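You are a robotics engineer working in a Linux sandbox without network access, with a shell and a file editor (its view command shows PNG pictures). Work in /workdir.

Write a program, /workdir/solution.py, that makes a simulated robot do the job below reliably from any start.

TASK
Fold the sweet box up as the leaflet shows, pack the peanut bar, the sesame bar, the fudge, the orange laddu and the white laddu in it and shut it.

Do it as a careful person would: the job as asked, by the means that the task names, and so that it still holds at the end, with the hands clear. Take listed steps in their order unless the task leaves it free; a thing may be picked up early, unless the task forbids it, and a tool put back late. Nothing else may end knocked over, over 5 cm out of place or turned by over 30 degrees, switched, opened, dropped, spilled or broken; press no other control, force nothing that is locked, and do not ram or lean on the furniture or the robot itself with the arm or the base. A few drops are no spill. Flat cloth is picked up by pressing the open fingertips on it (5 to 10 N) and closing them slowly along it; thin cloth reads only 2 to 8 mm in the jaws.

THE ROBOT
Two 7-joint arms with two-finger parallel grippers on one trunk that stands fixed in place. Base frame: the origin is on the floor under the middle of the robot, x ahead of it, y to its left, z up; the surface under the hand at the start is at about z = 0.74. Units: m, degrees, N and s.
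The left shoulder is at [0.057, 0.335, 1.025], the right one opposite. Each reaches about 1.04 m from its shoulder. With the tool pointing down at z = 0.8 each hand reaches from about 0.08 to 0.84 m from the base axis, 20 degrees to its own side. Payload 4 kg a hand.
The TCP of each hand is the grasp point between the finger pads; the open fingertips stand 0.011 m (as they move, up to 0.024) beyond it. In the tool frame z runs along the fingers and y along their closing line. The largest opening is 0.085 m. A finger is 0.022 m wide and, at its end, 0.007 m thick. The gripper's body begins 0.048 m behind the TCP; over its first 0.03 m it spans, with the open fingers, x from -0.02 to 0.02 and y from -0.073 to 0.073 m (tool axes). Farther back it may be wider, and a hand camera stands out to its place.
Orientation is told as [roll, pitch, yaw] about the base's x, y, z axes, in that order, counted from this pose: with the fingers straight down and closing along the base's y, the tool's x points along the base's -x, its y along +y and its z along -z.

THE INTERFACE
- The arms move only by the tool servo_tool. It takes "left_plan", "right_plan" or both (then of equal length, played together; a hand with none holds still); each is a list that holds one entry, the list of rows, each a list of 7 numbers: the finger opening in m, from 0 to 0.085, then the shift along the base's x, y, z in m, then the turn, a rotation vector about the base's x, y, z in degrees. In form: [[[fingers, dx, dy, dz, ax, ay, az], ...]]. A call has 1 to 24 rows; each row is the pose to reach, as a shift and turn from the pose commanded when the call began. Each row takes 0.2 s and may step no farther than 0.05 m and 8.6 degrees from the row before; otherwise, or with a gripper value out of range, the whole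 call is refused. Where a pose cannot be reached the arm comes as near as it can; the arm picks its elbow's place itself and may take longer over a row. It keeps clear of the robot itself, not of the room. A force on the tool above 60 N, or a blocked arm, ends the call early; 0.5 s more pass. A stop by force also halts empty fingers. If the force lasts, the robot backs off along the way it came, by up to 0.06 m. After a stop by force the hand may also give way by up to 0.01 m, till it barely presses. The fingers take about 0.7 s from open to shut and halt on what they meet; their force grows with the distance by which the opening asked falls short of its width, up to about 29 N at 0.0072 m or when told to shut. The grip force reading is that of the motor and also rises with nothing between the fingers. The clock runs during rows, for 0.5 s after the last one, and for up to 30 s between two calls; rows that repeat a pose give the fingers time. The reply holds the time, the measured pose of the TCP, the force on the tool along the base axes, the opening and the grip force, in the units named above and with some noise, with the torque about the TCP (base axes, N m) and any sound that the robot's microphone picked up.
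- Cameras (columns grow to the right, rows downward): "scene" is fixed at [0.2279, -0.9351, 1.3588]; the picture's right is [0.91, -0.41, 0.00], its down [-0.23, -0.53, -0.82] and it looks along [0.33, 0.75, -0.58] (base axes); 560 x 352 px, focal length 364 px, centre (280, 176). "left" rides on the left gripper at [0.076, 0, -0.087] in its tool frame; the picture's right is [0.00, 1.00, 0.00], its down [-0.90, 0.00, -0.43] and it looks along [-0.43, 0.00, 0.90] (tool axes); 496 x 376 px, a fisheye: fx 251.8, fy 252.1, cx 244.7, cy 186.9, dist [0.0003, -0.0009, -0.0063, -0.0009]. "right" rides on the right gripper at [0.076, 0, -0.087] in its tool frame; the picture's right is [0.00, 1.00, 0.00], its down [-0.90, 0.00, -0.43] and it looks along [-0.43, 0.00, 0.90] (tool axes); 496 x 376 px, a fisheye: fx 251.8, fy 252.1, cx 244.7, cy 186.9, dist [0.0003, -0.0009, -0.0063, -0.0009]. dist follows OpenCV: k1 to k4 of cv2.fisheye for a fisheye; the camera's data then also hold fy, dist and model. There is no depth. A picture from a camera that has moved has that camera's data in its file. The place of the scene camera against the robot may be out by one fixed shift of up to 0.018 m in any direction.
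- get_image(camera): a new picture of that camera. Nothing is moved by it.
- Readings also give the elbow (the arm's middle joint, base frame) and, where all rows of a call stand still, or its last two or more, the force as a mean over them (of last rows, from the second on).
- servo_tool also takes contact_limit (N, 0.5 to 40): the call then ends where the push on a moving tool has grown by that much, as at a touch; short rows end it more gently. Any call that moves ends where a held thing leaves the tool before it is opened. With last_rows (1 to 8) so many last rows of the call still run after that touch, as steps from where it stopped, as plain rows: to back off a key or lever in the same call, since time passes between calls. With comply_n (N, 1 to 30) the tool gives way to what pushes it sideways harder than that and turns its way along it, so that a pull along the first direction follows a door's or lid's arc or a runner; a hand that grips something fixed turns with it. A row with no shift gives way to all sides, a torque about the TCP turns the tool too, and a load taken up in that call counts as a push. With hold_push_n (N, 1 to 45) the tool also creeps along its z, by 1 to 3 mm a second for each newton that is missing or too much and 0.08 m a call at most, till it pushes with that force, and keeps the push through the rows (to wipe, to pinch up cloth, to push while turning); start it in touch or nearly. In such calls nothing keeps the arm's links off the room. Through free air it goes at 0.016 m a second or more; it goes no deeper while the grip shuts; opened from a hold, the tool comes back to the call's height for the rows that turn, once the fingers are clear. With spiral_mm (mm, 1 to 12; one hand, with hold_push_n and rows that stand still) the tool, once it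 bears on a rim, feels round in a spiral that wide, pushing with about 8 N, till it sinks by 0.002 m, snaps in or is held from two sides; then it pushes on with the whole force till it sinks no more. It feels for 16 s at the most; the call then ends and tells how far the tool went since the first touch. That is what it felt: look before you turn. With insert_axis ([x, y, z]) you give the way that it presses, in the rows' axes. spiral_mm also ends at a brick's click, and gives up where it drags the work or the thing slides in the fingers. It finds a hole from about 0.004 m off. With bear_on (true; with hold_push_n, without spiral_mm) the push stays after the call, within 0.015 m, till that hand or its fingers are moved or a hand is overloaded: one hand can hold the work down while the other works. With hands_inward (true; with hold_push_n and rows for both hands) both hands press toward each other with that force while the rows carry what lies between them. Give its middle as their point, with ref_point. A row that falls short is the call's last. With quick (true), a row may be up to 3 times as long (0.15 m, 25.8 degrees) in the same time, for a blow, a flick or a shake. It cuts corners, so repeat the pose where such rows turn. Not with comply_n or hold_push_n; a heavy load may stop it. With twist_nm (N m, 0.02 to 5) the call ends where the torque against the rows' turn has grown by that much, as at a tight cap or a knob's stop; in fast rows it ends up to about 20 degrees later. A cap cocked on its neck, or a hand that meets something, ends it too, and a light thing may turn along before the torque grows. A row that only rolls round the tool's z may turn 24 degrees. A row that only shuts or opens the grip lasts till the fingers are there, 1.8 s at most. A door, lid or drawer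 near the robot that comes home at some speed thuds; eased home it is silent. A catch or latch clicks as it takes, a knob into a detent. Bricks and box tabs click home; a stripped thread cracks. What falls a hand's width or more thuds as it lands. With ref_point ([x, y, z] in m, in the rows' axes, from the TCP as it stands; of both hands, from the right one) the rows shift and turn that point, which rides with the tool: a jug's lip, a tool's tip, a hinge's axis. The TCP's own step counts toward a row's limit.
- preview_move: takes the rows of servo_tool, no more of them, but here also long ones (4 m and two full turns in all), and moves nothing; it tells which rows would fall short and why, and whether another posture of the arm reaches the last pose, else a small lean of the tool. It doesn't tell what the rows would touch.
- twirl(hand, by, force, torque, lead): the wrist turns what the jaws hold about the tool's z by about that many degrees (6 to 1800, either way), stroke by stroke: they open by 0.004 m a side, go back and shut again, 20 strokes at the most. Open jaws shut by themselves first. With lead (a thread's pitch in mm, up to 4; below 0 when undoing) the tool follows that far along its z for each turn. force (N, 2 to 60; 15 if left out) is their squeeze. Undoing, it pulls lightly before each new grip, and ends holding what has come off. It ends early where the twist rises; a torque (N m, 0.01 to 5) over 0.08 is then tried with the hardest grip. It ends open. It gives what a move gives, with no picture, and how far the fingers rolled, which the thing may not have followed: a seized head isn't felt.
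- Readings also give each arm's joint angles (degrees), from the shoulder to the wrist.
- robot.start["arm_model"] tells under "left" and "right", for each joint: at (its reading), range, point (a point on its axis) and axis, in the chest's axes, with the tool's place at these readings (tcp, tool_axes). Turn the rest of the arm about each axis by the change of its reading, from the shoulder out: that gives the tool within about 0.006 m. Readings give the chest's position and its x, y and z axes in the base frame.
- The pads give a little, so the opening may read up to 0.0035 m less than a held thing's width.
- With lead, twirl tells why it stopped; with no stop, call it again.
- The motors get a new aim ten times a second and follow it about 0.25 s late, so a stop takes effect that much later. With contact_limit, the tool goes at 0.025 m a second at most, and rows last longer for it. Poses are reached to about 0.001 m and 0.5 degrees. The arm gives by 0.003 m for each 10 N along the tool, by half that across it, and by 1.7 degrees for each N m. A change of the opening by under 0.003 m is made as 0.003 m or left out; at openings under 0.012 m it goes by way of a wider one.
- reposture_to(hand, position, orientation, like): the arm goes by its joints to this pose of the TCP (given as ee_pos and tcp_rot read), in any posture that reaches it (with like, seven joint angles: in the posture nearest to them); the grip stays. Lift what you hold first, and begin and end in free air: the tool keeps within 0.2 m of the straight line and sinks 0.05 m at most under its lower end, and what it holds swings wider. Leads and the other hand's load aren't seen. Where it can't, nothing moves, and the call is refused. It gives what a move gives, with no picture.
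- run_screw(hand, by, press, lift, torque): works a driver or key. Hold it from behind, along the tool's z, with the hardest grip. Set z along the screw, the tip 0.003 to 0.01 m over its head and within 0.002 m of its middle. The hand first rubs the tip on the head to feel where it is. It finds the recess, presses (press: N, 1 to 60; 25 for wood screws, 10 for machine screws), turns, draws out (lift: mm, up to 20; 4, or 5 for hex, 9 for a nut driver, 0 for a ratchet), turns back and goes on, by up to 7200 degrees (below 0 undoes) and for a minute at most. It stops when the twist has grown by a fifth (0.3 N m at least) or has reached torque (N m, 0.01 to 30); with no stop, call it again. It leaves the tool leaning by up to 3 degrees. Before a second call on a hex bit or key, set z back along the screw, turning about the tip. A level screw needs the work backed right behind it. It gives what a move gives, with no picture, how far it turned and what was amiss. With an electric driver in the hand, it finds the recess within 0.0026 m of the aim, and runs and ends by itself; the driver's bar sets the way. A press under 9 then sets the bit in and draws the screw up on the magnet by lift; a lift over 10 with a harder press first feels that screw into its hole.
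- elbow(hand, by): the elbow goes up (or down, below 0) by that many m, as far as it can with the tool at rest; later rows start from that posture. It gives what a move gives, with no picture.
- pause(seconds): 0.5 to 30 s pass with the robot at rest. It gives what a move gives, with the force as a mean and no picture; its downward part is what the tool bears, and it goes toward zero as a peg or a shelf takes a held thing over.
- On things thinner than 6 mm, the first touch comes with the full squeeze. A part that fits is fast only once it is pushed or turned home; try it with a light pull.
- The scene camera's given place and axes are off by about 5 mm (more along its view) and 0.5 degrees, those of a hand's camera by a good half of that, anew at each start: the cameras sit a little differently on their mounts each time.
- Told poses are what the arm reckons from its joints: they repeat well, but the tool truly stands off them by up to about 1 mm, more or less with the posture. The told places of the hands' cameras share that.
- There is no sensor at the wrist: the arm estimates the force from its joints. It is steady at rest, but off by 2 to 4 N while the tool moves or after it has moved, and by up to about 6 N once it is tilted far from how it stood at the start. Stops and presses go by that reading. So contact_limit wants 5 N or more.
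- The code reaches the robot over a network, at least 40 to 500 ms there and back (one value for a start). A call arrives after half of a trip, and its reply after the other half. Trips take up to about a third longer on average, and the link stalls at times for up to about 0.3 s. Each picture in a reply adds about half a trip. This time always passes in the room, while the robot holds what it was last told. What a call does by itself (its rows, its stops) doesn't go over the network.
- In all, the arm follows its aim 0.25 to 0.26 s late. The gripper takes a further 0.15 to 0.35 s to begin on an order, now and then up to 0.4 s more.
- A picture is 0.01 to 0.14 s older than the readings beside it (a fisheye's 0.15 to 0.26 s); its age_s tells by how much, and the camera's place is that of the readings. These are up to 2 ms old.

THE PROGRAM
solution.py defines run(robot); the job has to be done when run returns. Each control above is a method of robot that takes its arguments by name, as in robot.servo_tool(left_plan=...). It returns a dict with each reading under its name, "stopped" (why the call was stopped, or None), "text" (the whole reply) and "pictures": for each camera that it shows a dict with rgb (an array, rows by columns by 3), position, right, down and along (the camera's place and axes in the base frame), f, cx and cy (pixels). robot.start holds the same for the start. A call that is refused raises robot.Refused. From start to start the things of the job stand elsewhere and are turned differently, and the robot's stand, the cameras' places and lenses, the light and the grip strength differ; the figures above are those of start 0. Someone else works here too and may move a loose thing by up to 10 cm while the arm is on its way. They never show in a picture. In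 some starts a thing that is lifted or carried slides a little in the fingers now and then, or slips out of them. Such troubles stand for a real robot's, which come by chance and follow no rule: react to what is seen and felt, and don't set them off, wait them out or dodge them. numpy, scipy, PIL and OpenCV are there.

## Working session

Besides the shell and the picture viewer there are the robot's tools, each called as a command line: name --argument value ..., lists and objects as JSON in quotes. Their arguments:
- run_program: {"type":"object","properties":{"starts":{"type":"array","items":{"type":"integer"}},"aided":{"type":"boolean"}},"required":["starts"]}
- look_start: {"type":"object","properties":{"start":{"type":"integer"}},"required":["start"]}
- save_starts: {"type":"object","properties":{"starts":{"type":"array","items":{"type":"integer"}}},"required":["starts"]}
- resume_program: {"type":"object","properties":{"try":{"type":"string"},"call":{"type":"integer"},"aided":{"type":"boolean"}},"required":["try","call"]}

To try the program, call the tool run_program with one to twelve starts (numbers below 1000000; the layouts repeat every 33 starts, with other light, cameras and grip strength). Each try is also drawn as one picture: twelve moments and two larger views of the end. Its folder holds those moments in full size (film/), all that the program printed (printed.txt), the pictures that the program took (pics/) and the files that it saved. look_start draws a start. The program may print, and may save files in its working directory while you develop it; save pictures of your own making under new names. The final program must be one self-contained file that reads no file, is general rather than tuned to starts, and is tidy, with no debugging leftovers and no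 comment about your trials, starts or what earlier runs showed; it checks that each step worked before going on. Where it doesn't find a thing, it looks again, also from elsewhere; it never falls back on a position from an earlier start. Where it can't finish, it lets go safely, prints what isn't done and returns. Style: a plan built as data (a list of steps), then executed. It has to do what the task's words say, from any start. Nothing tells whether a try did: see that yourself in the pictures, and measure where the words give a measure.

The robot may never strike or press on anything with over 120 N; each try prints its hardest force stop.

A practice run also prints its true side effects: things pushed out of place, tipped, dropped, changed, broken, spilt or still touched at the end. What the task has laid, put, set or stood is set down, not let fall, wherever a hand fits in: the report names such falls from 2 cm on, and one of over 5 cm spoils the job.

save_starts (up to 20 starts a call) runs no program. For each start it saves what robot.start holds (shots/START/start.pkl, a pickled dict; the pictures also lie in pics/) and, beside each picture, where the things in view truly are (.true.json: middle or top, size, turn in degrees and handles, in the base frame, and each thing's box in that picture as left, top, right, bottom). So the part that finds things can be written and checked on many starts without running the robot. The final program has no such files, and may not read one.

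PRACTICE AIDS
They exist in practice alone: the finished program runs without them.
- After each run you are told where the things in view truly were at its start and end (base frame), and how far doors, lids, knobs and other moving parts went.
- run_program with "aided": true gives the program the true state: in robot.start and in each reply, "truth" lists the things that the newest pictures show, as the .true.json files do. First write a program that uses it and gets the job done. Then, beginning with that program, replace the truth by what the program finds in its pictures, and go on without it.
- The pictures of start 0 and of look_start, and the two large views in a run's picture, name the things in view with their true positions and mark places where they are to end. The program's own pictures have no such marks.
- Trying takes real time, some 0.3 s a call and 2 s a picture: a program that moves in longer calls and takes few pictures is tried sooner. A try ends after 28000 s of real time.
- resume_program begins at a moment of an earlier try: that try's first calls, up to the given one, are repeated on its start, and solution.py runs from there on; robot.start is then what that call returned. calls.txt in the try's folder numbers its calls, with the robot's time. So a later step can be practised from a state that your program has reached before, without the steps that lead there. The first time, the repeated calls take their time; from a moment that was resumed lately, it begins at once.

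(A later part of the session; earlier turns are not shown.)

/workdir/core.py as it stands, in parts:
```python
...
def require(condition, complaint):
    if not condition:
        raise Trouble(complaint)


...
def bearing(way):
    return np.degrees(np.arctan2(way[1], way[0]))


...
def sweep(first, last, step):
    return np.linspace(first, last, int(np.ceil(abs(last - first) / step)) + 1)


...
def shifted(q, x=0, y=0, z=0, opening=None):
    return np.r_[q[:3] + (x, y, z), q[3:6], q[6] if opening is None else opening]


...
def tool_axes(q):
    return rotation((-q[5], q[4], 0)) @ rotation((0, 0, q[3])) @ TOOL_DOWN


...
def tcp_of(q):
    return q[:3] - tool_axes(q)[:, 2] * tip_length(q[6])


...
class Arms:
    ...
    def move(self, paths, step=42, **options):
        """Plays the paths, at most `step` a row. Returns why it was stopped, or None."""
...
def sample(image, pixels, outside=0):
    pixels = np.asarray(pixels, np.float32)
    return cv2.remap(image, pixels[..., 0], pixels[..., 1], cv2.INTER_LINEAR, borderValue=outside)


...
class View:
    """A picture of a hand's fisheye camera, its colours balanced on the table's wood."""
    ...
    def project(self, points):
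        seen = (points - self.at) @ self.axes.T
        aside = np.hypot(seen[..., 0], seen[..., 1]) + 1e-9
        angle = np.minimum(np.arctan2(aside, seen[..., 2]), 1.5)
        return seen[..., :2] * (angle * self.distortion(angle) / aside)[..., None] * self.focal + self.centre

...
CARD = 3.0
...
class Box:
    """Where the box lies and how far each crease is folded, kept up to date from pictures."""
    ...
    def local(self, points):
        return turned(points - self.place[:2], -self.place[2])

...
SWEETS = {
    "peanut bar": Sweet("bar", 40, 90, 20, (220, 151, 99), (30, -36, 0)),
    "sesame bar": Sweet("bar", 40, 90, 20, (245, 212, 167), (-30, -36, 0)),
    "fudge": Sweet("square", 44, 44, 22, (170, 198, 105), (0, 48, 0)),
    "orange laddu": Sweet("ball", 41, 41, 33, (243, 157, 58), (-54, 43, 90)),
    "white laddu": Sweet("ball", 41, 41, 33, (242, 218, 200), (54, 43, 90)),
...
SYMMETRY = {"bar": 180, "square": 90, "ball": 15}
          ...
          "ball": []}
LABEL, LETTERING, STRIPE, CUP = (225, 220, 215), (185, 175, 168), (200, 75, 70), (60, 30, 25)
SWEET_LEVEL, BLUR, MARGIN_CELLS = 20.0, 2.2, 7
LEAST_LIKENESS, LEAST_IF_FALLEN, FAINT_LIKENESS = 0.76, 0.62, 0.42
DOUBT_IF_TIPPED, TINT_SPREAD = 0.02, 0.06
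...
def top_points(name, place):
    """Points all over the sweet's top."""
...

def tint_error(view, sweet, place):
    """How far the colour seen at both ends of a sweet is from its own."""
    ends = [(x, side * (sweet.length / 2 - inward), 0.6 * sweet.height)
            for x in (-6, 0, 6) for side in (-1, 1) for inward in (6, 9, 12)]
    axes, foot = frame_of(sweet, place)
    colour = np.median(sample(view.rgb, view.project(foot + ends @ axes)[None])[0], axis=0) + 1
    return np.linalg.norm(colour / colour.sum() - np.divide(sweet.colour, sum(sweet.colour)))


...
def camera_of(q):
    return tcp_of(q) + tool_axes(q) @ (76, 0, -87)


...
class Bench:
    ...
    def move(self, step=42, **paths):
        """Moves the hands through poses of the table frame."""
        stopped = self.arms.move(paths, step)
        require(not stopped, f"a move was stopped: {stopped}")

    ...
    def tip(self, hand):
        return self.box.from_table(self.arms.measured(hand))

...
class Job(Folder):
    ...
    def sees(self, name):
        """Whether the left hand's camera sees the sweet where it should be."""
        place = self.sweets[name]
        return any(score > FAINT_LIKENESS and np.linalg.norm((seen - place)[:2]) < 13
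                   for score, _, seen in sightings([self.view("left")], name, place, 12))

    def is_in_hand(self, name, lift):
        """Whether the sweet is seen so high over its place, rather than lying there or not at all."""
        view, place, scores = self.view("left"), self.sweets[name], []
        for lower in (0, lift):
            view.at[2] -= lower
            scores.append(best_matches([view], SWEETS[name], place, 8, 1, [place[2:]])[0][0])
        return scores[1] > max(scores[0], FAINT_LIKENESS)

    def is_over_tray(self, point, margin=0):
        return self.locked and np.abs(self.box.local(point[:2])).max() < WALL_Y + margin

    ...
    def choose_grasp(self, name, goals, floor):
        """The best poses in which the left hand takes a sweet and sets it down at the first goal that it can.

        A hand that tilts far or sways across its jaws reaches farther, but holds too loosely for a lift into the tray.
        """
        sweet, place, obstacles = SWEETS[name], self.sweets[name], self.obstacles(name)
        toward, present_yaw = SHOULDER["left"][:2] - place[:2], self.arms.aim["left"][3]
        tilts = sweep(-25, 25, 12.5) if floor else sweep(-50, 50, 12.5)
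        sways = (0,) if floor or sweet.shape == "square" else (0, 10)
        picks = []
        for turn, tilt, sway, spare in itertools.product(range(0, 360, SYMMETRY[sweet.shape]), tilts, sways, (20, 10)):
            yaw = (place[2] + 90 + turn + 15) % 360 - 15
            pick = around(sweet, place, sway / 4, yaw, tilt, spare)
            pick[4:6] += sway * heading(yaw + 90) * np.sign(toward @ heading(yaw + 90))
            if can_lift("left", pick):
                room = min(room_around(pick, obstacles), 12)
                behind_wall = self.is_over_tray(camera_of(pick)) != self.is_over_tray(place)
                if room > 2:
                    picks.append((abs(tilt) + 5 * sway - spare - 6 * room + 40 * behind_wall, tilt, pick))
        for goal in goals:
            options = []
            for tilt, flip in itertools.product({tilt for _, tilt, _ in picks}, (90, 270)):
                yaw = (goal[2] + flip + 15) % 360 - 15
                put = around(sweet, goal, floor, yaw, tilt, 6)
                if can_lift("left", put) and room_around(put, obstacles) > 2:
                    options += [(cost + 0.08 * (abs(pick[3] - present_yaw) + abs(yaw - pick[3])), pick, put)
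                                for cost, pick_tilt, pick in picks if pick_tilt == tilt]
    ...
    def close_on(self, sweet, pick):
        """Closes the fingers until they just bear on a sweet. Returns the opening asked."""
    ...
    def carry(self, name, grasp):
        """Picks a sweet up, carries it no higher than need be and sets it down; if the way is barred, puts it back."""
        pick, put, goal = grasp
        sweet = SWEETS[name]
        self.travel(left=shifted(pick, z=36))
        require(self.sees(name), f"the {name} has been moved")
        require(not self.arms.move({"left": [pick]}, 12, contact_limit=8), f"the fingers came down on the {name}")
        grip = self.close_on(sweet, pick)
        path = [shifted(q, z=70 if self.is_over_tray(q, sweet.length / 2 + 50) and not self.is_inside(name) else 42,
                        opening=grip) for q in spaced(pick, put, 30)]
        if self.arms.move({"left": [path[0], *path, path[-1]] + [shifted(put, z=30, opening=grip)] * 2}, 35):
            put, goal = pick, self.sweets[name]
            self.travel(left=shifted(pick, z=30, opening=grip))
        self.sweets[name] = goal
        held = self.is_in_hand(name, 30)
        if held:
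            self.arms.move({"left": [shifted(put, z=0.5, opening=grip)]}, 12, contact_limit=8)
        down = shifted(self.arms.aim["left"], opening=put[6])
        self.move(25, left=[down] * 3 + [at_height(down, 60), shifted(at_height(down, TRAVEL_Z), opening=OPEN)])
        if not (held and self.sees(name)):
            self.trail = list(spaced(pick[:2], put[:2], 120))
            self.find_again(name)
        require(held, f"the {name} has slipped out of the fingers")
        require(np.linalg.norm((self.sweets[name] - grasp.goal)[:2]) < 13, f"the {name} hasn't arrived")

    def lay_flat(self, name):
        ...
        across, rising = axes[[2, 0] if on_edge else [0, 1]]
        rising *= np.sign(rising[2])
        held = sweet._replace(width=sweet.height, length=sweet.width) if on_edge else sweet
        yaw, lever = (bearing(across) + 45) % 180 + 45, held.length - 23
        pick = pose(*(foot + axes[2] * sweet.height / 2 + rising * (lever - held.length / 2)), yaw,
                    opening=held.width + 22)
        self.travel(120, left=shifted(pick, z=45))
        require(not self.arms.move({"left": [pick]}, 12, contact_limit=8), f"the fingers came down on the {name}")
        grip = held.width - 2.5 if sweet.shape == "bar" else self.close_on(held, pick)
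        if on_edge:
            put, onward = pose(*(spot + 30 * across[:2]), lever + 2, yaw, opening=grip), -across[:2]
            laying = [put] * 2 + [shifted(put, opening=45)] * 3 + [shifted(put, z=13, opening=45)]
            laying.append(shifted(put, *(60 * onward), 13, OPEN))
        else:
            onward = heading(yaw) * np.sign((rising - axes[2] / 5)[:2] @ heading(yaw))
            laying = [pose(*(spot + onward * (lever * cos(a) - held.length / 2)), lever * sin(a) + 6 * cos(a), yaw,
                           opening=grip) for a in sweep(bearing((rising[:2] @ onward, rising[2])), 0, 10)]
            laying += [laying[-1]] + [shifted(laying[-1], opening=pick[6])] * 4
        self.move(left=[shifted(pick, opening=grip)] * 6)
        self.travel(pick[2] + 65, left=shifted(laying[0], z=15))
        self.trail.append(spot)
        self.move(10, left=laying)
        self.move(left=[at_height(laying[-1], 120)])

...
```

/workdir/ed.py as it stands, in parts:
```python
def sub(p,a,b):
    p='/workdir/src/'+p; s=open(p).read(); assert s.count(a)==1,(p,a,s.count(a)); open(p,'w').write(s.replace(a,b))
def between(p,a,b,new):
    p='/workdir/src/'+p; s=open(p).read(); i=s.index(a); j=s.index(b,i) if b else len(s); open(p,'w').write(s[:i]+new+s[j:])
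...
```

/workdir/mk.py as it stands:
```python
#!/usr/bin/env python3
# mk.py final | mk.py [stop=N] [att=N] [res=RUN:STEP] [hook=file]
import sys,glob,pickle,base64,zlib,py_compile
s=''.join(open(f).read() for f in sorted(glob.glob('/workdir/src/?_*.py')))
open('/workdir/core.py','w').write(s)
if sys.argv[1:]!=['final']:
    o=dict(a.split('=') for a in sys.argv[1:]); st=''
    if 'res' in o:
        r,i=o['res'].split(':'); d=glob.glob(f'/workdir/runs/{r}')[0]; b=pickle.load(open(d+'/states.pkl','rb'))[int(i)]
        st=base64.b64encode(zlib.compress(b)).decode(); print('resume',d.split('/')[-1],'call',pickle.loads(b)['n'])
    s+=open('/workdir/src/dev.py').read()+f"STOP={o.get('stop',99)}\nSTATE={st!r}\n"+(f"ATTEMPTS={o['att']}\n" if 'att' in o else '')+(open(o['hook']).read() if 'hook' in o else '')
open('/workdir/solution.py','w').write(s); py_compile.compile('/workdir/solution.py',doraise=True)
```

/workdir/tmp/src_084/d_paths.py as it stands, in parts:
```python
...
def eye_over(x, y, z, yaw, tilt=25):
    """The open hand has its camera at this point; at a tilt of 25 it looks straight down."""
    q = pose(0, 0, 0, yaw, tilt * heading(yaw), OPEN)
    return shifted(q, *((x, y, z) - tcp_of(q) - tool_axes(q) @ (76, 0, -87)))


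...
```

```bash
cd /workdir && cat src/dev.py && cat mt.py && grep -n "class View" -A62 src/b_box.py
```

```text
# ======================= development harness (not part of the final file)
import pickle,base64,zlib,sys,time,traceback
TN={'front wall':'front wall','wall top':'wall top','inner wall':'inner wall','back wall':'back wall','lid':'lid','flap':'lid flap'}
for e_,t_ in (('near','right'),('far','left')): TN.update({e_+' side':t_+' side',e_+' front ear':t_+' front ear',e_+' back ear':t_+' back ear',e_+' wing':t_+' lid wing'})
def ab(n): return {'far wing':'fwi','near wing':'nwi'}.get(n) or ''.join(w[0] for w in n.split())
def trueplace(T):
    K={'front wall':(0,96.6),'back wall':(0,-96.6),'left side':(91.5,0),'right side':(-91.5,0)}; A=[];B=[]
    for t in T:
        if t['name']=='sweet box': A.append((0,0)); B.append(t['centre'][:2])
        elif t['name'][10:] in K: A.append(K[t['name'][10:]]); B.append(t['pivot'][:2])
    if len(A)<2: return None
    a=np.array(A)@[1,1j]; b=np.array(B)@[1,1j]*1000; r=np.sum((b-b.mean())*np.conj(a-a.mean())); r/=abs(r); o=b.mean()-r*a.mean()
    return np.array([o.real,o.imag,np.degrees(np.angle(r))])
Bench.felt=lambda j,h:np.r_[turned(j.arms.force(h)[:2],-j.box.place[2]),j.arms.force(h)[2]]
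class Spy:
    def __init__(s,robot): s.r=robot; s.start=robot.start; s.Refused=robot.Refused; s.n=0; s.tp=np.zeros(3); s.A={}; np.set_printoptions(suppress=True); s.log=open('log.txt','w'); s.jl=open('joints.txt','w'); s.pics=[]; s.last=robot.start; s.job=None
    def p(s,*a): print(*a,file=s.log,flush=True)
    def servo_tool(s,**k):
        r=s.last=s.r.servo_tool(**k); s.n+=1; j=s.job; j.arms.reading=r
        f=sys._getframe(1)
        while f.f_code.co_name in ('move','go','travel','over','feel_along','_faulty'): f=f.f_back
        print(s.n,f.f_code.co_name,*[f"{h[0]} {np.round(r[h+'_joint angles']).astype(int).tolist()} {np.round(j.arms.measured(h)[:6]).astype(int).tolist()}" for h in HANDS if h+'_plan' in k],file=s.jl,flush=True)
        o=f"  {s.n} {f.f_code.co_name}:{f.f_lineno-f.f_code.co_firstlineno} t{r['t']:.0f}"
        for h in HANDS:
            if h+'_plan' in k: q=j.tip(h); o+=f" {h[0].upper()}{q[0]:.0f},{q[1]:.0f},{q[2]:.0f}"+(f" w{q[6]:.1f} g{j.arms.grip_force(h):.0f}" if (j.arms.grip_force(h)>1 and q[6]>.3) or f.f_code.co_name in ('close_on','carry') else '')+(f" ask{k[h+'_plan'][0][-1][0]*1000:.1f}" if f.f_code.co_name=='carry' else '')
            F=j.felt(h)
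            if np.abs(F).max()>2.5: o+=f" f{h[0]}("+' '.join(f'{x:.0f}' for x in F)+')'
            J=np.array(r[h+'_joint angles']); lim=np.abs(J-(0,0,0,73.5,0,0,0))>np.array([175,126,175,71.5,175,117,175])-4
            if h+'_plan' in k and (lim.any() or J[5]<8 or J[1]<8): s.p(f'!J {s.n}',h,*J.round().astype(int))
        A={t['name'][10:]:t['now'] for t in r.get('truth') or [] if 'now' in t}
        for n in CREASES:
            if abs(A.get(TN[n],s.A.get(n,0))-s.A.get(n,0))>2.5: s.A[n]=A[TN[n]]; o+=f" *{ab(n)}{s.A[n]:.0f}"
        tp=trueplace(r.get('truth') or [])
        if tp is not None and np.any(np.abs(tp-s.tp)>(2.5,2.5,1.5)): o+=' *box'+','.join(f'{x:.0f}' for x in tp-j.box.place); s.tp=tp
        s.p(o)
        for l in r['text'].split('\n'):
            if not l.startswith(('t:','left_','right_','chest','stops so')) and 'joints allow' not in l: s.p(f'!! {s.n}',l[:170])
        return r
    def reposture_to(s,**k):
        r=s.last=s.r.reposture_to(**k); s.n+=1; s.p('!! reposture',r[k['hand']+'_joint angles'],r['stopped']); return r
    def get_image(s,camera):
        r=s.last=s.r.get_image(camera=camera); s.n+=1; j=s.job
        s.pics.append(dict(n=s.n,hand=camera,pic=r['pictures'][camera],truth=r.get('truth'),place=j.box.place.copy(),angle=dict(j.box.angle),step=s.step)); return r
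def run(robot):
    spy=Spy(robot); job=spy.job=Job(spy); first=0; states={}
    HOLDS=[None,LEFT_ON_FLOOR,RIGHT_ON_FLOOR,LEFT_ON_LID,LEFT_IN_TRAY]
    if STATE:
        S=pickle.loads(zlib.decompress(base64.b64decode(STATE))); spy.n=S.pop('n'); w=S.pop('what'); first=[p.what for p in PLAN].index(w)
        job.box.place=S.pop('place'); job.box.angle=S.pop('angle'); job.arms.aim=S.pop('aim'); job.arms.clicks=S.pop('clicks'); job.holding=HOLDS[S.pop('hold')]; job.__dict__.update(S); job.sweets={n:np.r_[p,0,0][:5] for n,p in job.sweets.items()}
    fit=Box.fit
    def logfit(b,views,reach,doubt,errors=None):
        r=fit(b,views,reach,doubt,errors)
        if reach[-1]<=3:
            T=spy.last.get('truth') or []; tp=trueplace(T); A={t['name'][10:]:t['now'] for t in T if 'now' in t}
            o=f" V{spy.n} {b.match:.2f} at {b.place.round(1)}"+(f" err {(b.place-tp).round(1)}" if tp is not None else '')
            for n in CREASES:
                a=b.angle[n]; t=A.get(TN[n])
                if n not in ("wall top","inner wall") and (abs(a-shown.get(n,0))>5 or (t is not None and abs(a-t)>5)): o+=f" {ab(n)}={a:.0f}"+(f"/{t:.0f}" if t is not None else ''); shown[n]=a
            spy.p(re.sub(' +',' ',o))
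            if errors: spy.p(' V cal',*[e.round(1).tolist() for e in errors.values()])
        return r
    rows0=Arms.rows
    def rows(a,paths,step):
        R=rows0(a,paths,step)
        if sys._getframe(1).f_code.co_name=='move':
            g=min(gap_between(**{**a.aim,**r}) for r in R)
            if g<0: spy.p(f'!G {spy.n+1} gap {g:.0f}')
        return R
    Arms.rows=rows
    shown={}; Box.fit=logfit
    so=sort_out
    def logsort(found,*a):
        P=so(found,*a); T={t['name']:t for t in spy.last.get('truth') or []}; o=f' S{spy.n}'
        for sc,n,p in found:
            if P.get(n) is p and sc!=1: o+=f" {n.split()[0]} {sc:.2f} "+(f"e{(p[:2]-np.array(T[n]['centre'][:2])*1000).round().tolist()}" if n in T else str(p.round().tolist()))
        spy.p(o.replace('.0,',',').replace('.0]',']')); return P
    globals()['sort_out']=logsort
    si=sightings
    def logsight(view,name,c,r,**a):
        S=si(view,name,c,r,**a); t={t['name']:t for t in spy.last.get('truth') or []}.get(name)
        if a: spy.p(f'DD  F{spy.n}',(f"true {(np.array(t['centre'][:2])*1000-c[:2]).round()} y{t['yaw']%180:.0f} t{t['tilt']} |" if t else '?'),*[f"{sc:.2f} {np.r_[p[:2]-(np.array(t['centre'][:2])*1000 if t else c[:2]),p[2]%180,p[3:]].round().astype(int).tolist()}".replace(', ',',') for sc,_,p in sorted(S,key=lambda s:-s[0])[:2] if sc>.5])
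        if r<20: spy.p(f' A{spy.n}',*[f'{sc:.2f} {(p-c)[:2].round()}' for sc,_,p in S[:1]])
        return S
    globals()['sightings']=logsight
    bm=best_matches
    def logbm(views,sweet,c,r,*a):
        M=bm(views,sweet,c,r,*a)
        if r==8: spy.p(f' H{spy.n} {sweet.shape} {M[0][0]:.2f}',*[round(t['centre'][2]*1000-740) for t in spy.last.get('truth') or [] if SWEETS.get(t['name'])==sweet])
        return M
    globals()['best_matches']=logbm
    globals()['print']=lambda *a,**k:(__builtins__['print'] if isinstance(__builtins__,dict) else __builtins__.print)(*(a if k else ('XX',spy.n)+a+(() if sys.exc_info()[0] in (Trouble,None) else (traceback.format_exc()[-600:],))),**(k or dict(file=spy.log,flush=True)))
    lg=job.let_go
    def let_go(): spy.get_image('scene'); return lg() if ATTEMPTS>1 else None
    job.let_go=let_go
    try:
        for i,step in list(enumerate(PLAN))[first:]:
            S={k:v for k,v in job.__dict__.items() if k not in ('robot','arms','box','holding','let_go')}
            S.update(n=spy.n,what=step.what,place=job.box.place,angle=job.box.angle,aim=job.arms.aim,clicks=job.arms.clicks,hold=[h is job.holding for h in HOLDS].index(True))
            states[i]=pickle.dumps(S); spy.step=i
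            spy.p(f"== {i} {step.what} (call {spy.n}, t {job.arms.reading['t']:.0f})"+(f" edge {job.table_edge} work {job.work_place}" if i==2 else ''))
            if i==STOP: HOOK(job,spy); break
            if not carry_out(job,step): spy.p('XX FAILED'); break
        else: spy.p(f"== DONE t {job.arms.reading['t']:.0f}")
    except Exception: spy.p('XX',traceback.format_exc()[-900:])
    finally:
        pickle.dump(states,open('states.pkl','wb')); pickle.dump(dict(pics=spy.pics,gain=job.gain,errors=job.errors),open('out.pkl','wb'))
def HOOK(job,spy): pass
def TR(job,spy,tag=''):
    T=spy.last.get('truth') or []; tp=trueplace(T); A={t['name'][10:]:t['now'] for t in T if 'now' in t}
    spy.p(' T',tag,(tp-job.box.place).round(1) if tp is not None else '',*[f"{ab(n)}={A[TN[n]]:.0f}" for n in CREASES if abs(A.get(TN[n],0))>0.9]); return {n:A[TN[n]] for n in CREASES if TN[n] in A},tp
import pickle,cv2,sys,numpy as np
P=pickle.load(open(f'/workdir/runs/{sys.argv[1]}/out.pkl','rb'))['pics']
if len(sys.argv)>2: P=[p for p in P if str(p['n']) in sys.argv[2].split(',')]
ims=[]
for p in P:
    im=cv2.resize(p['pic']['rgb'][:,:,::-1].copy(),(496,376)); cv2.putText(im,str(p['n']),(5,22),0,.7,(0,0,255),2); ims.append(im)
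while len(ims)%3: ims.append(ims[0]*0)
cv2.imwrite('/workdir/tmp/m.png',np.vstack([np.hstack(ims[i:i+3]) for i in range(0,len(ims),3)]))
21:class View:
22-    """A picture of a hand's fisheye camera, its colours balanced on the table's wood."""
23-
24-    def __init__(self, hand, picture, gain, errors):
25-        self.hand = hand
26-        self.picture = picture
27-        self.correct(errors)
28-        self.rgb = picture["rgb"].astype(np.float32) * gain
29-        red, green, blue = cv2.split(cv2.GaussianBlur(self.rgb, (0, 0), 0.7))
30-        self.yellowness = green - blue
31-        self.card = ((green - blue > 0.33 * green + 8) & (green < 1.1 * red)).astype(np.float32)
32-        smooth = cv2.morphologyEx(self.yellowness, cv2.MORPH_CLOSE, disc(6))
33-        seam = (self.yellowness < 0.65 * smooth) * cv2.morphologyEx(self.card, cv2.MORPH_CLOSE, disc(6))
34-        self.cut = self.card + 8 * cv2.GaussianBlur(seam, (0, 0), 2.5)
35-        self.wood = ((red > 1.17 * green) & (red < 1.9 * green) & (blue > 0.62 * green)
36-                     & (red > 50) & (green < 165)).astype(np.float32)
37-        black = ((red < 1.3 * blue + 4) & (red < 75)).astype(np.uint8)
38-        black = cv2.dilate(cv2.morphologyEx(black, cv2.MORPH_OPEN, disc(3)), disc(4))
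39-        self.clear = 1 - black.astype(np.float32)
40-
41-    def correct(self, errors):
42-        picture = self.picture
43-        axes = np.array([picture["right"], picture["down"], picture["along"]])
44-        self.at = 1000 * np.array(picture["position"]) - TABLE_ORIGIN + errors[:3] @ axes
45-        self.axes = rotation(errors[3:6]) @ axes
46-        self.focal = np.array([picture["f"], picture["fy"]]) * (1 + errors[6] / 100)
47-        self.centre = np.array([picture["cx"], picture["cy"]])
48-        self.spread = errors[7]
49-
50-    def distortion(self, angle):
51-        return np.polyval([*self.picture["dist"][::-1], 1], angle ** 2)
52-
53-    def project(self, points):
54-        seen = (points - self.at) @ self.axes.T
55-        aside = np.hypot(seen[..., 0], seen[..., 1]) + 1e-9
56-        angle = np.minimum(np.arctan2(aside, seen[..., 2]), 1.5)
57-        return seen[..., :2] * (angle * self.distortion(angle) / aside)[..., None] * self.focal + self.centre
58-
59-    def rays(self, pixels):
60-        flat = (pixels - self.centre) / self.focal
61-        radius = np.linalg.norm(flat, axis=1) + 1e-9
62-        angle = radius
63-        for _ in range(4):
64-            angle = radius / self.distortion(np.minimum(angle, 1.5))
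65-        return np.c_[flat * (np.sin(angle) / radius)[:, None], np.cos(angle)] @ self.axes
66-
67-
68-def colour_gain(hand, pictures):
69-    """The factors that give the table the same colour in every camera and light."""
70-    colours = []
71-    for picture in pictures:
72-        view = View(hand, picture, np.ones(3, np.float32), np.zeros(8))
73-        pixels = view.project(grid(sweep(530, 760, 6), sweep(-650, 380, 6), 0))
74-        colours.append(sample(view.rgb, pixels)[np.linalg.norm(pixels - view.centre, axis=-1) < 220])
75-    colours = np.concatenate(colours)
76-    red, green, blue = colours.T
77-    wood = (red > 1.15 * green) & (red > 60) & (blue > 0.55 * green)
78-    require(wood.sum() > 100, "the table isn't in view")
79-    return WOOD / np.median(colours[wood], axis=0)
80-
81-
82-def near_edge(views):
83-    """The x at which the floor gives way to the table's redder wood."""
```

```bash
cd /workdir && python3 mt.py 092_start128 466,476,480,492,512,514 && cp tmp/m.png tmp/m1.png && grep -n "" runs/092_start19/log.txt | sed -n '/F554/,/XX 580/p' | cut -c1-150 | head -30; python3 mt.py 092_start19 556,566,568
```

```text
527:DD  F554 true [-0. -1.] y90 t0 | 0.75 [-1,0,0,0,0]
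528: S554 fudge 0.75 e[-1, 0]
529: S554 fudge 0.75 e[-1, 0]
530:  555 view_over:5 t941 L-33,141,89 fl(1 3 1)
531: S556 orange 0.85 e[0, 2] white 0.85 e[-3, 1] fudge 0.91 e[-2, 2]
532:XX 556 pack the fudge: the fudge has slipped out of the fingers
533:  558 let_go:9 t944 L-43,150,167 R-0,-277,310
534:  559 find_box:5 t947 L-70,128,169 fl(2 3 3) R-40,-170,174
535: V561 0.85 at [ 518.2 -172.5 -1. ] err [0.2 0.8 0.1]
536: V561 0.85 at [ 518.2 -172.5 -1. ] err [0.3 0.8 0.1]
537:  562 pack:2 t951 L-35,56,85 R-0,-277,230
538: V564 0.81 at [ 519. -173.2 -1.1] err [ 0.7 0.2 -0.2]
539:  565 view_over:5 t953 L-34,144,90
540: S566 orange 0.85 e[0, 2] white 0.85 e[-3, 1] fudge 0.91 e[-2, 2]
541:  567 carry:4 t957 L-8,123,42 w64.0 g0 ask64.0
542: A568
543:XX 568 pack the fudge: the fudge has been moved
544:  570 let_go:9 t960 L-8,123,121 R-0,-276,311
545:  571 find_box:5 t964 L-69,128,168 R-39,-171,174
546: V573 0.85 at [ 518.1 -172.3 -1. ] err [0.1 1. 0.2]
547: V573 0.85 at [ 518.1 -172.3 -1. ] err [0.1 1. 0.1]
548:  574 pack:2 t968 L-35,56,84 fl(1 1 4) R0,-277,231 fr(-0 3 1)
549: V576 0.81 at [ 519.1 -172.9 -1.1] err [ 0.8 0.5 -0.2]
550:  577 view_over:5 t970 L-34,143,89
551: S578 orange 0.85 e[0, 2] white 0.85 e[-3, 1] fudge 0.92 e[-2, 2]
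552:  579 carry:4 t974 L-8,122,41 w64.0 g0 ask64.0
553: A580
554:XX 580 pack the fudge: the fudge has been moved
```

View /workdir/tmp/m1.png

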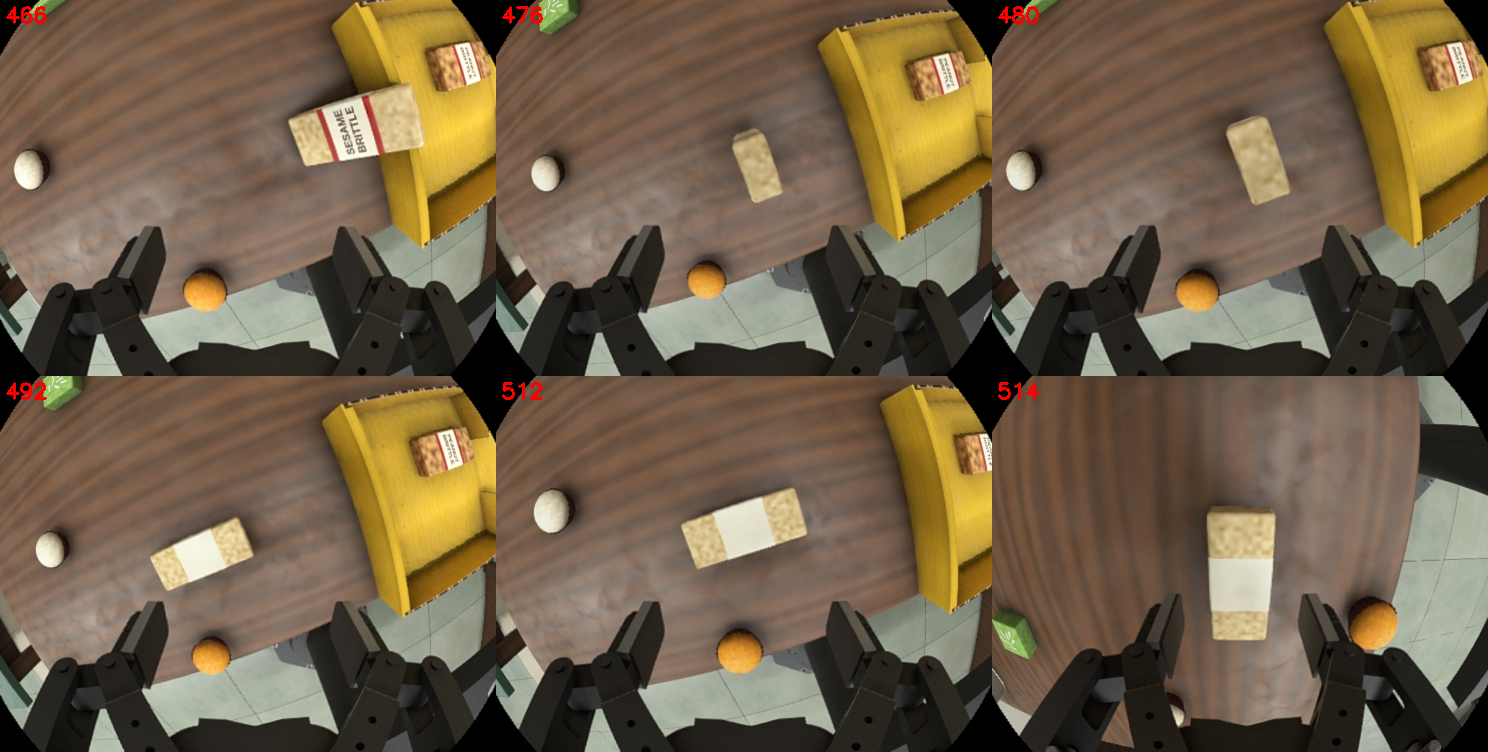

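View /workdir/tmp/m.png

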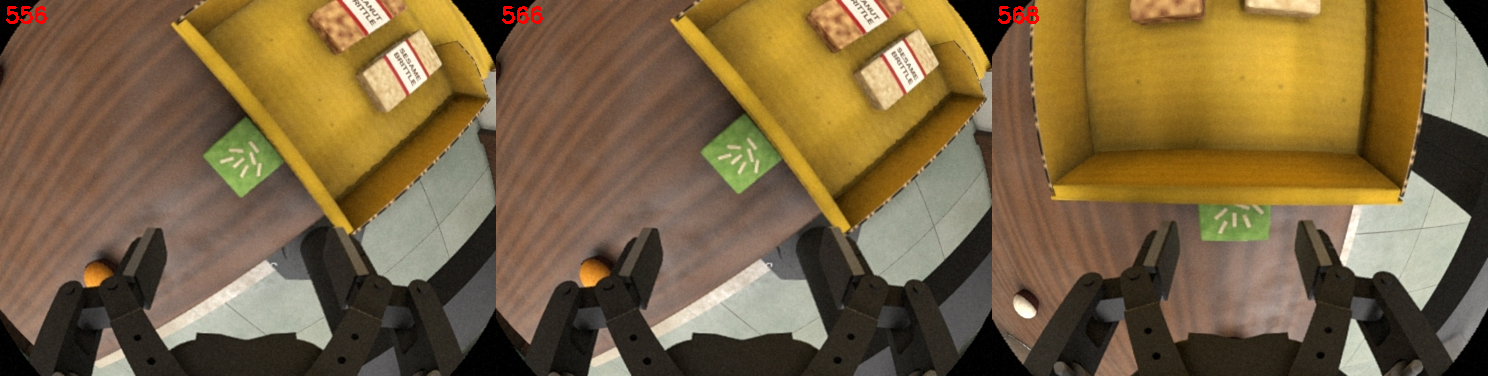

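```bash
cd /workdir && grep -n "" runs/092_start25/log.txt | sed -n '/XX 666/,$p' | cut -c1-170 | grep -v " V" | head -30; python3 mt.py 092_start25 678,690,657; cat ed.py; grep -n "def sample" -A8 src/b_box.py; grep -n "def camera_of" -B1 -A5 src/*.py; grep -n "RIM_PANEL\|^WALL\|TRAVEL_Z =" src/*.py | head
```

```text
652:XX 666 pack the orange laddu: the orange laddu has slipped out of the fingers
653:  668 let_go:9 t1107 L-91,71,169 R-1,-277,310
654:  669 find_box:5 t1110 L-69,128,169 R-65,-171,169
657:  672 pack:2 t1114 L-35,57,86 R-1,-277,230
659:  675 view_over:5 t1116 L-82,64,90
660: S676 white 0.85 e[-0, 1] orange 0.98 e[-2, -1]
661:  677 carry:4 t1119 L-55,43,46 w50.8 g0 ask51.0
662: A678
663:XX 678 pack the orange laddu: the orange laddu has been moved
664:  680 let_go:9 t1122 L-55,43,126 R-1,-277,310
665:  681 find_box:5 t1125 L-69,129,168 R-65,-171,169
668:  684 pack:2 t1129 L-35,57,85 R-1,-277,230
670:  687 view_over:5 t1131 L-81,63,90
671: S688 white 0.85 e[-0, 1] orange 1.04 e[-1, -1]
672:  689 carry:4 t1135 L-54,43,46 w60.8 g0 ask61.0
673: A690 0.65 [-1. -1.]
674:  691 carry:6 t1137 L-52,40,21 w61.6 g0 ask61.0 fl(-1 0 3)
675:!! 691 stopped in row 3 (left hand): the force on the tool changed by as much as was asked; the commanded pose now lies on the row's line, as far along as the tool go
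676:XX 691 pack the orange laddu: the fingers came down on the orange laddu
677:  693 let_go:9 t1140 L-53,40,100 R-1,-276,310 *box-2,5,-0
678:XX FAILED
def sub(p,a,b):
    p='/workdir/src/'+p; s=open(p).read(); assert s.count(a)==1,(p,a,s.count(a)); open(p,'w').write(s.replace(a,b))
def between(p,a,b,new):
    p='/workdir/src/'+p; s=open(p).read(); i=s.index(a); j=s.index(b,i) if b else len(s); open(p,'w').write(s[:i]+new+s[j:])
A,B,C,D,E,F='a_arms.py b_box.py c_sweets.py d_paths.py e_job.py f_pack.py'.split()
8:def sample(image, pixels, outside=0):
9-    pixels = np.asarray(pixels, np.float32)
10-    return cv2.remap(image, pixels[..., 0], pixels[..., 1], cv2.INTER_LINEAR, borderValue=outside)
11-
12-
13-def disc(radius):
14-    return cv2.getStructuringElement(cv2.MORPH_ELLIPSE, (2 * radius + 1,) * 2)
15-
16-
src/d_paths.py-152-
src/d_paths.py:153:def camera_of(q):
src/d_paths.py-154-    return tcp_of(q) + tool_axes(q) @ (76, 0, -87)
src/d_paths.py-155-
src/d_paths.py-156-
src/d_paths.py-157-def eye_over(x, y, z, yaw, tilt=25):
src/d_paths.py-158-    """The open hand has its camera at this point; at a tilt of 25 it looks straight down."""
src/b_box.py:107:WALL_HEIGHT, LID_LENGTH, FLAP_LENGTH = 51.0, 183.0, 42.0
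src/b_box.py:177:RIM_PANEL, RIM_POINT, RIM_NORMAL = make_rim()
src/b_box.py:296:        flat = np.c_[RIM_POINT, CARD * above[RIM_PANEL]]
src/b_box.py:297:        points = self.folded(RIM_PANEL, flat)
src/b_box.py:299:        along, outward = (view.project(self.folded(RIM_PANEL, flat + np.c_[way, np.zeros(len(way))])) - pixels
src/b_box.py:306:            keep &= met == RIM_PANEL if offset < 0 else met < 0
src/b_box.py:308:        numbers, flat, pixels, normals = RIM_PANEL[keep], flat[keep], pixels[keep], normals[keep]
src/f_pack.py:274:        rim = self.box.folded(RIM_PANEL, np.c_[RIM_POINT, np.full(len(RIM_POINT), CARD)])
```

View /workdir/tmp/m.png

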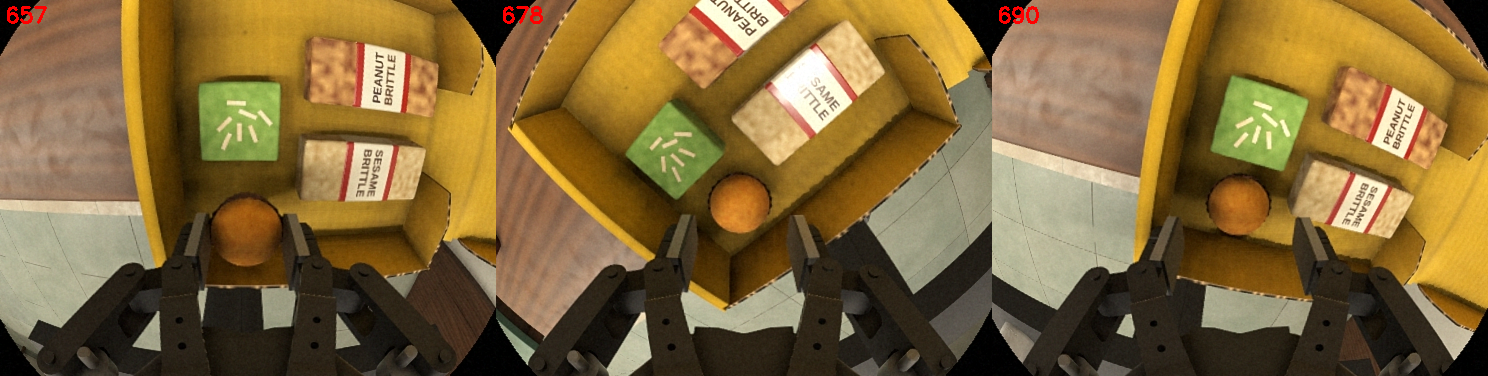

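```bash
cd /workdir && grep -n "def room_around" -A16 src/*.py; grep -n "def around" -A10 src/*.py; cat > t_held.py <<'EOF'
import pickle,glob,numpy as np
from core import *
def tint(c):
    c=np.asarray(c,float)+1; return c/c.sum(-1,keepdims=True)
R={}; cards=[]
for d in sorted(glob.glob('runs/0[89]*/out.pkl'))[-14:]:
    O=pickle.load(open(d,'rb'))
    for p in O['pics']:
        if p['hand']!='left' or not p['truth'] or not 21<=p['step']<=25: continue
        v=View('left',p['pic'],O['gain']['left'],O['errors']['left'])
        right,down,along=v.axes; z=-0.43*down+0.9*along; x=-0.9*down-0.43*along
        tcp=v.at-76*x+87*z; tip=tcp+z*22
        for t in p['truth']:
            if t['name'] not in SWEETS: continue
            s=SWEETS[t['name']]; c=np.array(t['centre'])*1000-(0,0,740)
            if np.linalg.norm((c-tip)[:2])>9 or np.abs(Box(p['place']).local(c[:2])).max()>90 or tip[2]>60: continue
            held=c[2]>30; lift=30+CARD if held else 38
            pl=np.array([*tip[:2],bearing(right),0,0])
            pts=top_points(t['name'],pl)+(0,0,lift-0.4*s.height)
            seen=tint(sample(v.rgb,v.project(pts)[None]))[0]
            card=np.median(v.rgb[v.card>0],axis=0); cards.append(tint(card))
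            own,ca=(np.linalg.norm(seen-tint(k),axis=-1) for k in (s.colour,card))
            far=(pts-tip)@x<0
            R.setdefault((t['name'],held),[]).append((round(np.mean(own<ca),2),round(np.mean((own<ca)[far]),2)))
for k in sorted(R): print(k,*[f'{a}/{b}' for a,b in sorted(R[k])])
print(np.min(cards,0),np.max(cards,0))
EOF
python3 t_held.py
```

```text
src/d_paths.py:180:def room_around(q, obstacles):
src/d_paths.py-181-    """How near the hand passes by the obstacles' top points as it comes straight down to this pose."""
src/d_paths.py-182-    apart = hand_points(q)[:, None] - obstacles[np.linalg.norm(obstacles[:, :2] - q[:2], axis=1) < 160]
src/d_paths.py-183-    return np.min(np.linalg.norm(apart[..., :2], axis=2)[apart[..., 2] < 2], initial=99)
src/d_paths.py-184-
src/d_paths.py-185-
src/d_paths.py:146:def around(sweet, place, floor, yaw, tilt, spare):
src/d_paths.py-147-    """The pads are centred on both sides of a sweet, so that it doesn't swing between them."""
src/d_paths.py-148-    ahead = FINGER_HALF_WIDTH * sin(tilt)
src/d_paths.py-149-    z = floor + max(6 + abs(ahead), 10 if sweet.shape == "ball" else 0)
src/d_paths.py-150-    return pose(*(place[:2] - ahead * heading(yaw)), z, yaw, tilt * heading(yaw), sweet.width + spare)
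src/d_paths.py-151-
src/d_paths.py-152-
src/d_paths.py-153-def camera_of(q):
src/d_paths.py-154-    return tcp_of(q) + tool_axes(q) @ (76, 0, -87)
src/d_paths.py-155-
src/d_paths.py-156-
('fudge', np.False_) 0.48/0.18
('fudge', np.True_) 0.92/1.0 0.92/1.0 0.94/1.0
('orange laddu', np.False_) 0.07/0.0 0.09/0.04 0.33/0.13 0.77/0.81
('orange laddu', np.True_) 0.03/0.02 0.04/0.06 0.2/0.27 0.96/0.99
('peanut bar', np.True_) 0.84/0.94 0.88/0.95 0.89/0.95 0.9/0.96
('sesame bar', np.True_) 0.83/0.94 0.84/0.88 0.86/0.95
[0.50014228 0.35390549 0.09148208] [0.54875549 0.36938284 0.13409915]
```

```bash
cd /workdir && sed -n 153,184p src/d_paths.py; sed -n 100,215p src/b_box.py; grep -n "camera_of" src/*.py
```

```text
def camera_of(q):
    return tcp_of(q) + tool_axes(q) @ (76, 0, -87)


def eye_over(x, y, z, yaw, tilt=25):
    """The open hand has its camera at this point; at a tilt of 25 it looks straight down."""
    q = pose(0, 0, 0, yaw, tilt * heading(yaw), OPEN)
    return shifted(q, *((x, y, z) - camera_of(q)))


def looking_at(hand, x, y, z):
    """The open hand looks at a spot of the table from this height, as straight down as its shoulder allows."""
    yaw = 180 * np.sign(SHOULDER[hand][1])
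    poses = [eye_over(x + z * sin(slant) / cos(slant), y, z, yaw, 25 - slant) for slant in sweep(0, 30, 2)]
    return next((q for q in poses if shoulder_bend(hand, q) > 12), poses[-1])


def hand_points(q):
    """Points on the fingers, their links and the camera."""
    half = q[6] / 2
    profile = [(11, half + out, back) for out in (0, 7) for back in (0, 12, 24, 37)]
    profile += [(14, half + 16, 41), (14, half + 25, 45), (14, 45 + 0.66 * half, 50), (38, 45, 85)]
    points = [(x * across, side * y, -back) for x, y, back in profile for across in (-1, 0, 1) for side in (-1, 1)]
    points += [(92, y, -92) for y in (-45, -22, 0, 22, 45)]
    return np.array(points) @ tool_axes(q).T + q[:3]


def room_around(q, obstacles):
    """How near the hand passes by the obstacles' top points as it comes straight down to this pose."""
    apart = hand_points(q)[:, None] - obstacles[np.linalg.norm(obstacles[:, :2] - q[:2], axis=1) < 160]
    return np.min(np.linalg.norm(apart[..., :2], axis=2)[apart[..., 2] < 2], initial=99)

    return (votes + 0.4 * np.abs(votes)) / np.maximum(count, 1)


# ----------------------------------------------------------------- the box

CARD = 3.0
SIDE_X, EAR_Y, WALL_Y = 91.5, 93.3, 96.6
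WALL_HEIGHT, LID_LENGTH, FLAP_LENGTH = 51.0, 183.0, 42.0

# A panel of the flat blank hangs on its parent by a crease through `hinge`, and lies toward `out`.
Panel = namedtuple("Panel", "parent hinge out outline")


def mirrored(outline, sx=-1, sy=1):
    return [(sx * x, sy * y) for x, y in outline]


def symmetric(half):
    return half + mirrored(half)[::-1]


def make_panels():
    side = [(91.5, -93.3), (142.7, -93.3), (142.7, 93.3), (91.5, 93.3)]
    ear = [(94.5, 93.3), (140.5, 93.3), (140.5, 133), (130, 152.5), (94.5, 152.5)]
    wing = [(86.8, -155), (96, -158), (106, -166), (117, -181), (128, -201), (128, -307), (86.8, -323)]
    inner = [(89, 154.3), (86.5, 202.5), (67, 202.5), (64, 205.5), (35, 205.5), (32, 202.5)]
    panels = {
        "floor": (None, (0, 0), (1, 0), symmetric([(91.5, -96.6), (91.5, 96.6)])),
        "front wall": ("floor", (0, 96.6), (0, 1), symmetric([(92.5, 96.6), (92.5, 147.6)])),
        "wall top": ("front wall", (0, 147.6), (0, 1), symmetric([(89, 147.6), (89, 154.3)])),
        "inner wall": ("wall top", (0, 154.3), (0, 1), symmetric(inner)),
        "back wall": ("floor", (0, -96.6), (0, -1), symmetric([(90.5, -96.6), (90.5, -147.5)])),
        "lid": ("back wall", (0, -147.5), (0, -1), symmetric([(86.8, -147.5), (86.8, -330.5)])),
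        "flap": ("lid", (0, -330.5), (0, -1), symmetric([(81, -330.5), (69, -372.5)])),
    }
    for end, sx in (("near", -1), ("far", 1)):
        panels[end + " side"] = ("floor", (sx * 91.5, 0), (sx, 0), mirrored(side, sx))
        panels[end + " front ear"] = (end + " side", (0, 93.3), (0, 1), mirrored(ear, sx))
        panels[end + " back ear"] = (end + " side", (0, -93.3), (0, -1), mirrored(ear, sx, -1))
        panels[end + " wing"] = ("lid", (sx * 86.8, 0), (sx, 0), mirrored(wing, sx))
    return {name: Panel(parent, *(np.array(part, float) for part in parts))
            for name, (parent, *parts) in panels.items()}


PANELS = make_panels()
NAMES = list(PANELS)
CREASES = NAMES[1:]
HELD_BY_TABS = {"near side": 89.0, "far side": 89.0, "near front ear": 89.0, "far front ear": 89.0,
                "front wall": 89.0, "wall top": 85.0, "inner wall": 95.0}
NOTHING, CUT_EDGE = -1, -2
MAP_CORNER, MAP_SCALE = np.array([-150.0, -380.0]), 3


def make_panel_map():
    """A raster of the flat blank that holds each panel's number."""
    raster = np.full((300 * MAP_SCALE, 592 * MAP_SCALE), NOTHING, np.int16)
    for number, panel in enumerate(PANELS.values()):
        corners = (panel.outline - MAP_CORNER)[:, ::-1] * MAP_SCALE
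        cv2.fillPoly(raster, [corners.astype(np.int32)], number)
    return raster


def make_rim():
    """Points along the panels' outlines: panel number, place and outward normal."""
    rim = []
    for number, panel in enumerate(PANELS.values()):
        sense = np.sign(cv2.contourArea(panel.outline.astype(np.float32), True))
        for a, b in zip(panel.outline, np.roll(panel.outline, -1, 0)):
            length = np.linalg.norm(b - a)
            along = (b - a) / length
            if length > 9:
                rim += [(number, *(a + s * along), *turned(along, -90 * sense)) for s in sweep(4, length - 4, 6)]
    rim = np.array(rim)
    return rim[:, 0].astype(int), rim[:, 1:3], rim[:, 3:5]


PANEL_MAP = make_panel_map()
RIM_PANEL, RIM_POINT, RIM_NORMAL = make_rim()


def family(name):
    """A panel and all that hangs on it."""
    return [name] + [n for child in NAMES if PANELS[child].parent == name for n in family(child)]


class Box:
    """Where the box lies and how far each crease is folded, kept up to date from pictures."""

    def __init__(self, place=(0, 0, 0), angle=None):
        self.place = np.array(place, float)
        self.angle = dict(angle or dict.fromkeys(CREASES, 0.0))
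        self.match = 0.0

    def to_table(self, q):
        yaw = self.place[2]
        return np.r_[turned(q[:2], yaw) + self.place[:2], q[2], q[3] + yaw, turned(q[4:6], yaw), q[6]]

    def from_table(self, q):
        yaw = self.place[2]
        return np.r_[self.local(q[:2]), q[2], q[3] - yaw, turned(q[4:6], -yaw), q[6]]

    def local(self, points):
        return turned(points - self.place[:2], -self.place[2])

    def frames(self):
        """For each panel, the turn and shift that take the flat blank to the table frame."""
        turns, shifts = [rotation((0, 0, self.place[2]))], [np.r_[self.place[:2], 0]]
        for name in CREASES:
            parent, hinge, out, _ = PANELS[name]
            number = NAMES.index(parent)
            fold = rotation(np.array([out[1], -out[0], 0]) * self.angle[name])
            pivot = np.array([*hinge, CARD / 2])
            turns.append(turns[number] @ fold)
            shifts.append(turns[number] @ (pivot - fold @ pivot) + shifts[number])
        return np.array(turns), np.array(shifts)

src/d_paths.py:153:def camera_of(q):
src/d_paths.py:160:    return shifted(q, *((x, y, z) - camera_of(q)))
src/f_pack.py:314:                behind_wall = self.is_over_tray(camera_of(pick)) != self.is_over_tray(place)
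```

```bash
cd /workdir && cat > e1.py <<'EOF'
from ed import *
between(F,'    def is_in_hand','    def is_over_tray','''    def is_in_hand(self, name, lift):
        """Whether the sweet, rather than the card below, is seen so high over its place."""
        view, sweet = self.view("left"), SWEETS[name]
        inside = top_points(name, self.sweets[name]) + (0, 0, lift - sweet.height / 3)
        seen = tint_of(sample(view.rgb, view.project(inside)[None]))
        own, card = (np.linalg.norm(seen - tint_of(colour), axis=-1) for colour in (sweet.colour, CARD_COLOUR))
        return np.mean(own - card > TINT_SPREAD) < 0.3

''')
sub(F,'''                behind_wall = self.is_over_tray(camera_of(pick)) != self.is_over_tray(place)
''','')
sub(F,' + 40 * behind_wall','')
sub(F,'''        picks = []
        for turn, tilt, sway, spare in itertools.product(range(0, 360, SYMMETRY[sweet.shape]), tilts, sways, (20, 10)):''','''        spares = (10,) if self.is_over_tray(place) else (20, 10)
        picks = []
        for turn, tilt, sway, spare in itertools.product(range(0, 360, SYMMETRY[sweet.shape]), tilts, sways, spares):''')
sub(F,'''        require(self.sees(name), f"the {name} has been moved")''','''        behind_wall = self.is_over_tray(pick, 50)
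        require(behind_wall or self.sees(name), f"the {name} has been moved")''')
sub(F,'''grip = held.width - 2.5 if sweet.shape == "bar" else self.close_on(held, pick)''','grip = self.close_on(held, pick)')
sub(F,'''for a in sweep(bearing((rising[:2] @ onward, rising[2])), 0, 10)]''','for a in sweep(90, 0, 10)]')
sub(F,'''        self.move(left=[shifted(pick, opening=grip)] * 6)
''','')
between(D,'def camera_of','def eye_over','')
sub(D,'camera_of(q)','tcp_of(q) - tool_axes(q) @ (76, 0, -87)')
sub(C,'''LABEL, LETTERING, STRIPE, CUP = (225, 220, 215), (185, 175, 168), (200, 75, 70), (60, 30, 25)
''','''LABEL, LETTERING, STRIPE, CUP = (225, 220, 215), (185, 175, 168), (200, 75, 70), (60, 30, 25)
CARD_COLOUR = (210, 146, 46)
''')
sub(C,'''def tint_error(''','''def tint_of(colours):
    """Colours without their brightness."""
    colours = np.add(colours, 1)
    return colours / colours.sum(axis=-1, keepdims=True)


def tint_error(''')
sub(C,'''[None])[0], axis=0) + 1
    return np.linalg.norm(colour / colour.sum() - np.divide(sweet.colour, sum(sweet.colour)))''','''[None])[0], axis=0)
    return np.linalg.norm(tint_of(colour) - tint_of(sweet.colour))''')
EOF
python3 e1.py && ./mk.py >/dev/null && cat > t_held.py <<'EOF'
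import pickle,glob,numpy as np
from core import *
R={}
for d in sorted(glob.glob('runs/0[6-9]*/out.pkl')):
    O=pickle.load(open(d,'rb'))
    for p in O['pics']:
        if p['hand']!='left' or not p['truth'] or not 21<=p['step']<=25: continue
        v=View('left',p['pic'],O['gain']['left'],O['errors']['left']) if p['pic']['position'][2]<0.95 else None
        if not v: continue
        right,down,along=v.axes; z=-0.43*down+0.9*along; x=-0.9*down-0.43*along
        tcp=v.at-76*x+87*z; tip=tcp+z*22
        for t in p['truth']:
            if t['name'] not in SWEETS: continue
            s=SWEETS[t['name']]; c=np.array(t['centre'])*1000-(0,0,740)
            if np.linalg.norm((c-tip)[:2])>9 or np.abs(Box(p['place']).local(c[:2])).max()>90: continue
            held=c[2]>30; lift=33 if held else tip[2]-4
            pl=np.array([*tip[:2],bearing(right),0,0])
            seen=tint_of(sample(v.rgb,v.project(top_points(t['name'],pl)+(0,0,lift-s.height/3))[None]))[0]
            own,ca=(np.linalg.norm(seen-tint_of(k),axis=-1) for k in (s.colour,CARD_COLOUR))
            R.setdefault((t['name'],'held' if held else 'low' if lift<60 else 'high'),[]).append(round(np.mean(own-ca>TINT_SPREAD),2))
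for k in sorted(R): print(k,len(R[k]),np.percentile(R[k],[0,10,50,90,100]).round(2))
EOF
python3 t_held.py
```

```text
('fudge', 'held') 3 [0.02 0.03 0.08 0.08 0.08]
('fudge', 'high') 14 [0.68 0.74 0.81 0.81 0.84]
('fudge', 'low') 1 [0.57 0.57 0.57 0.57 0.57]
('orange laddu', 'held') 4 [0. 0. 0. 0. 0.]
('orange laddu', 'high') 13 [0. 0. 0. 0. 0.]
('orange laddu', 'low') 6 [0. 0. 0. 0. 0.]
('peanut bar', 'held') 4 [0.07 0.07 0.08 0.09 0.09]
('peanut bar', 'high') 20 [0.27 0.35 0.5  0.53 0.55]
('peanut bar', 'low') 1 [0.36 0.36 0.36 0.36 0.36]
('sesame bar', 'held') 3 [0.11 0.11 0.11 0.13 0.13]
('sesame bar', 'high') 17 [0.53 0.61 0.74 0.76 0.8 ]
('white laddu', 'high') 12 [0.41 0.41 0.46 0.49 0.57]
('white laddu', 'low') 3 [0.89 0.89 0.9  0.9  0.9 ]
```

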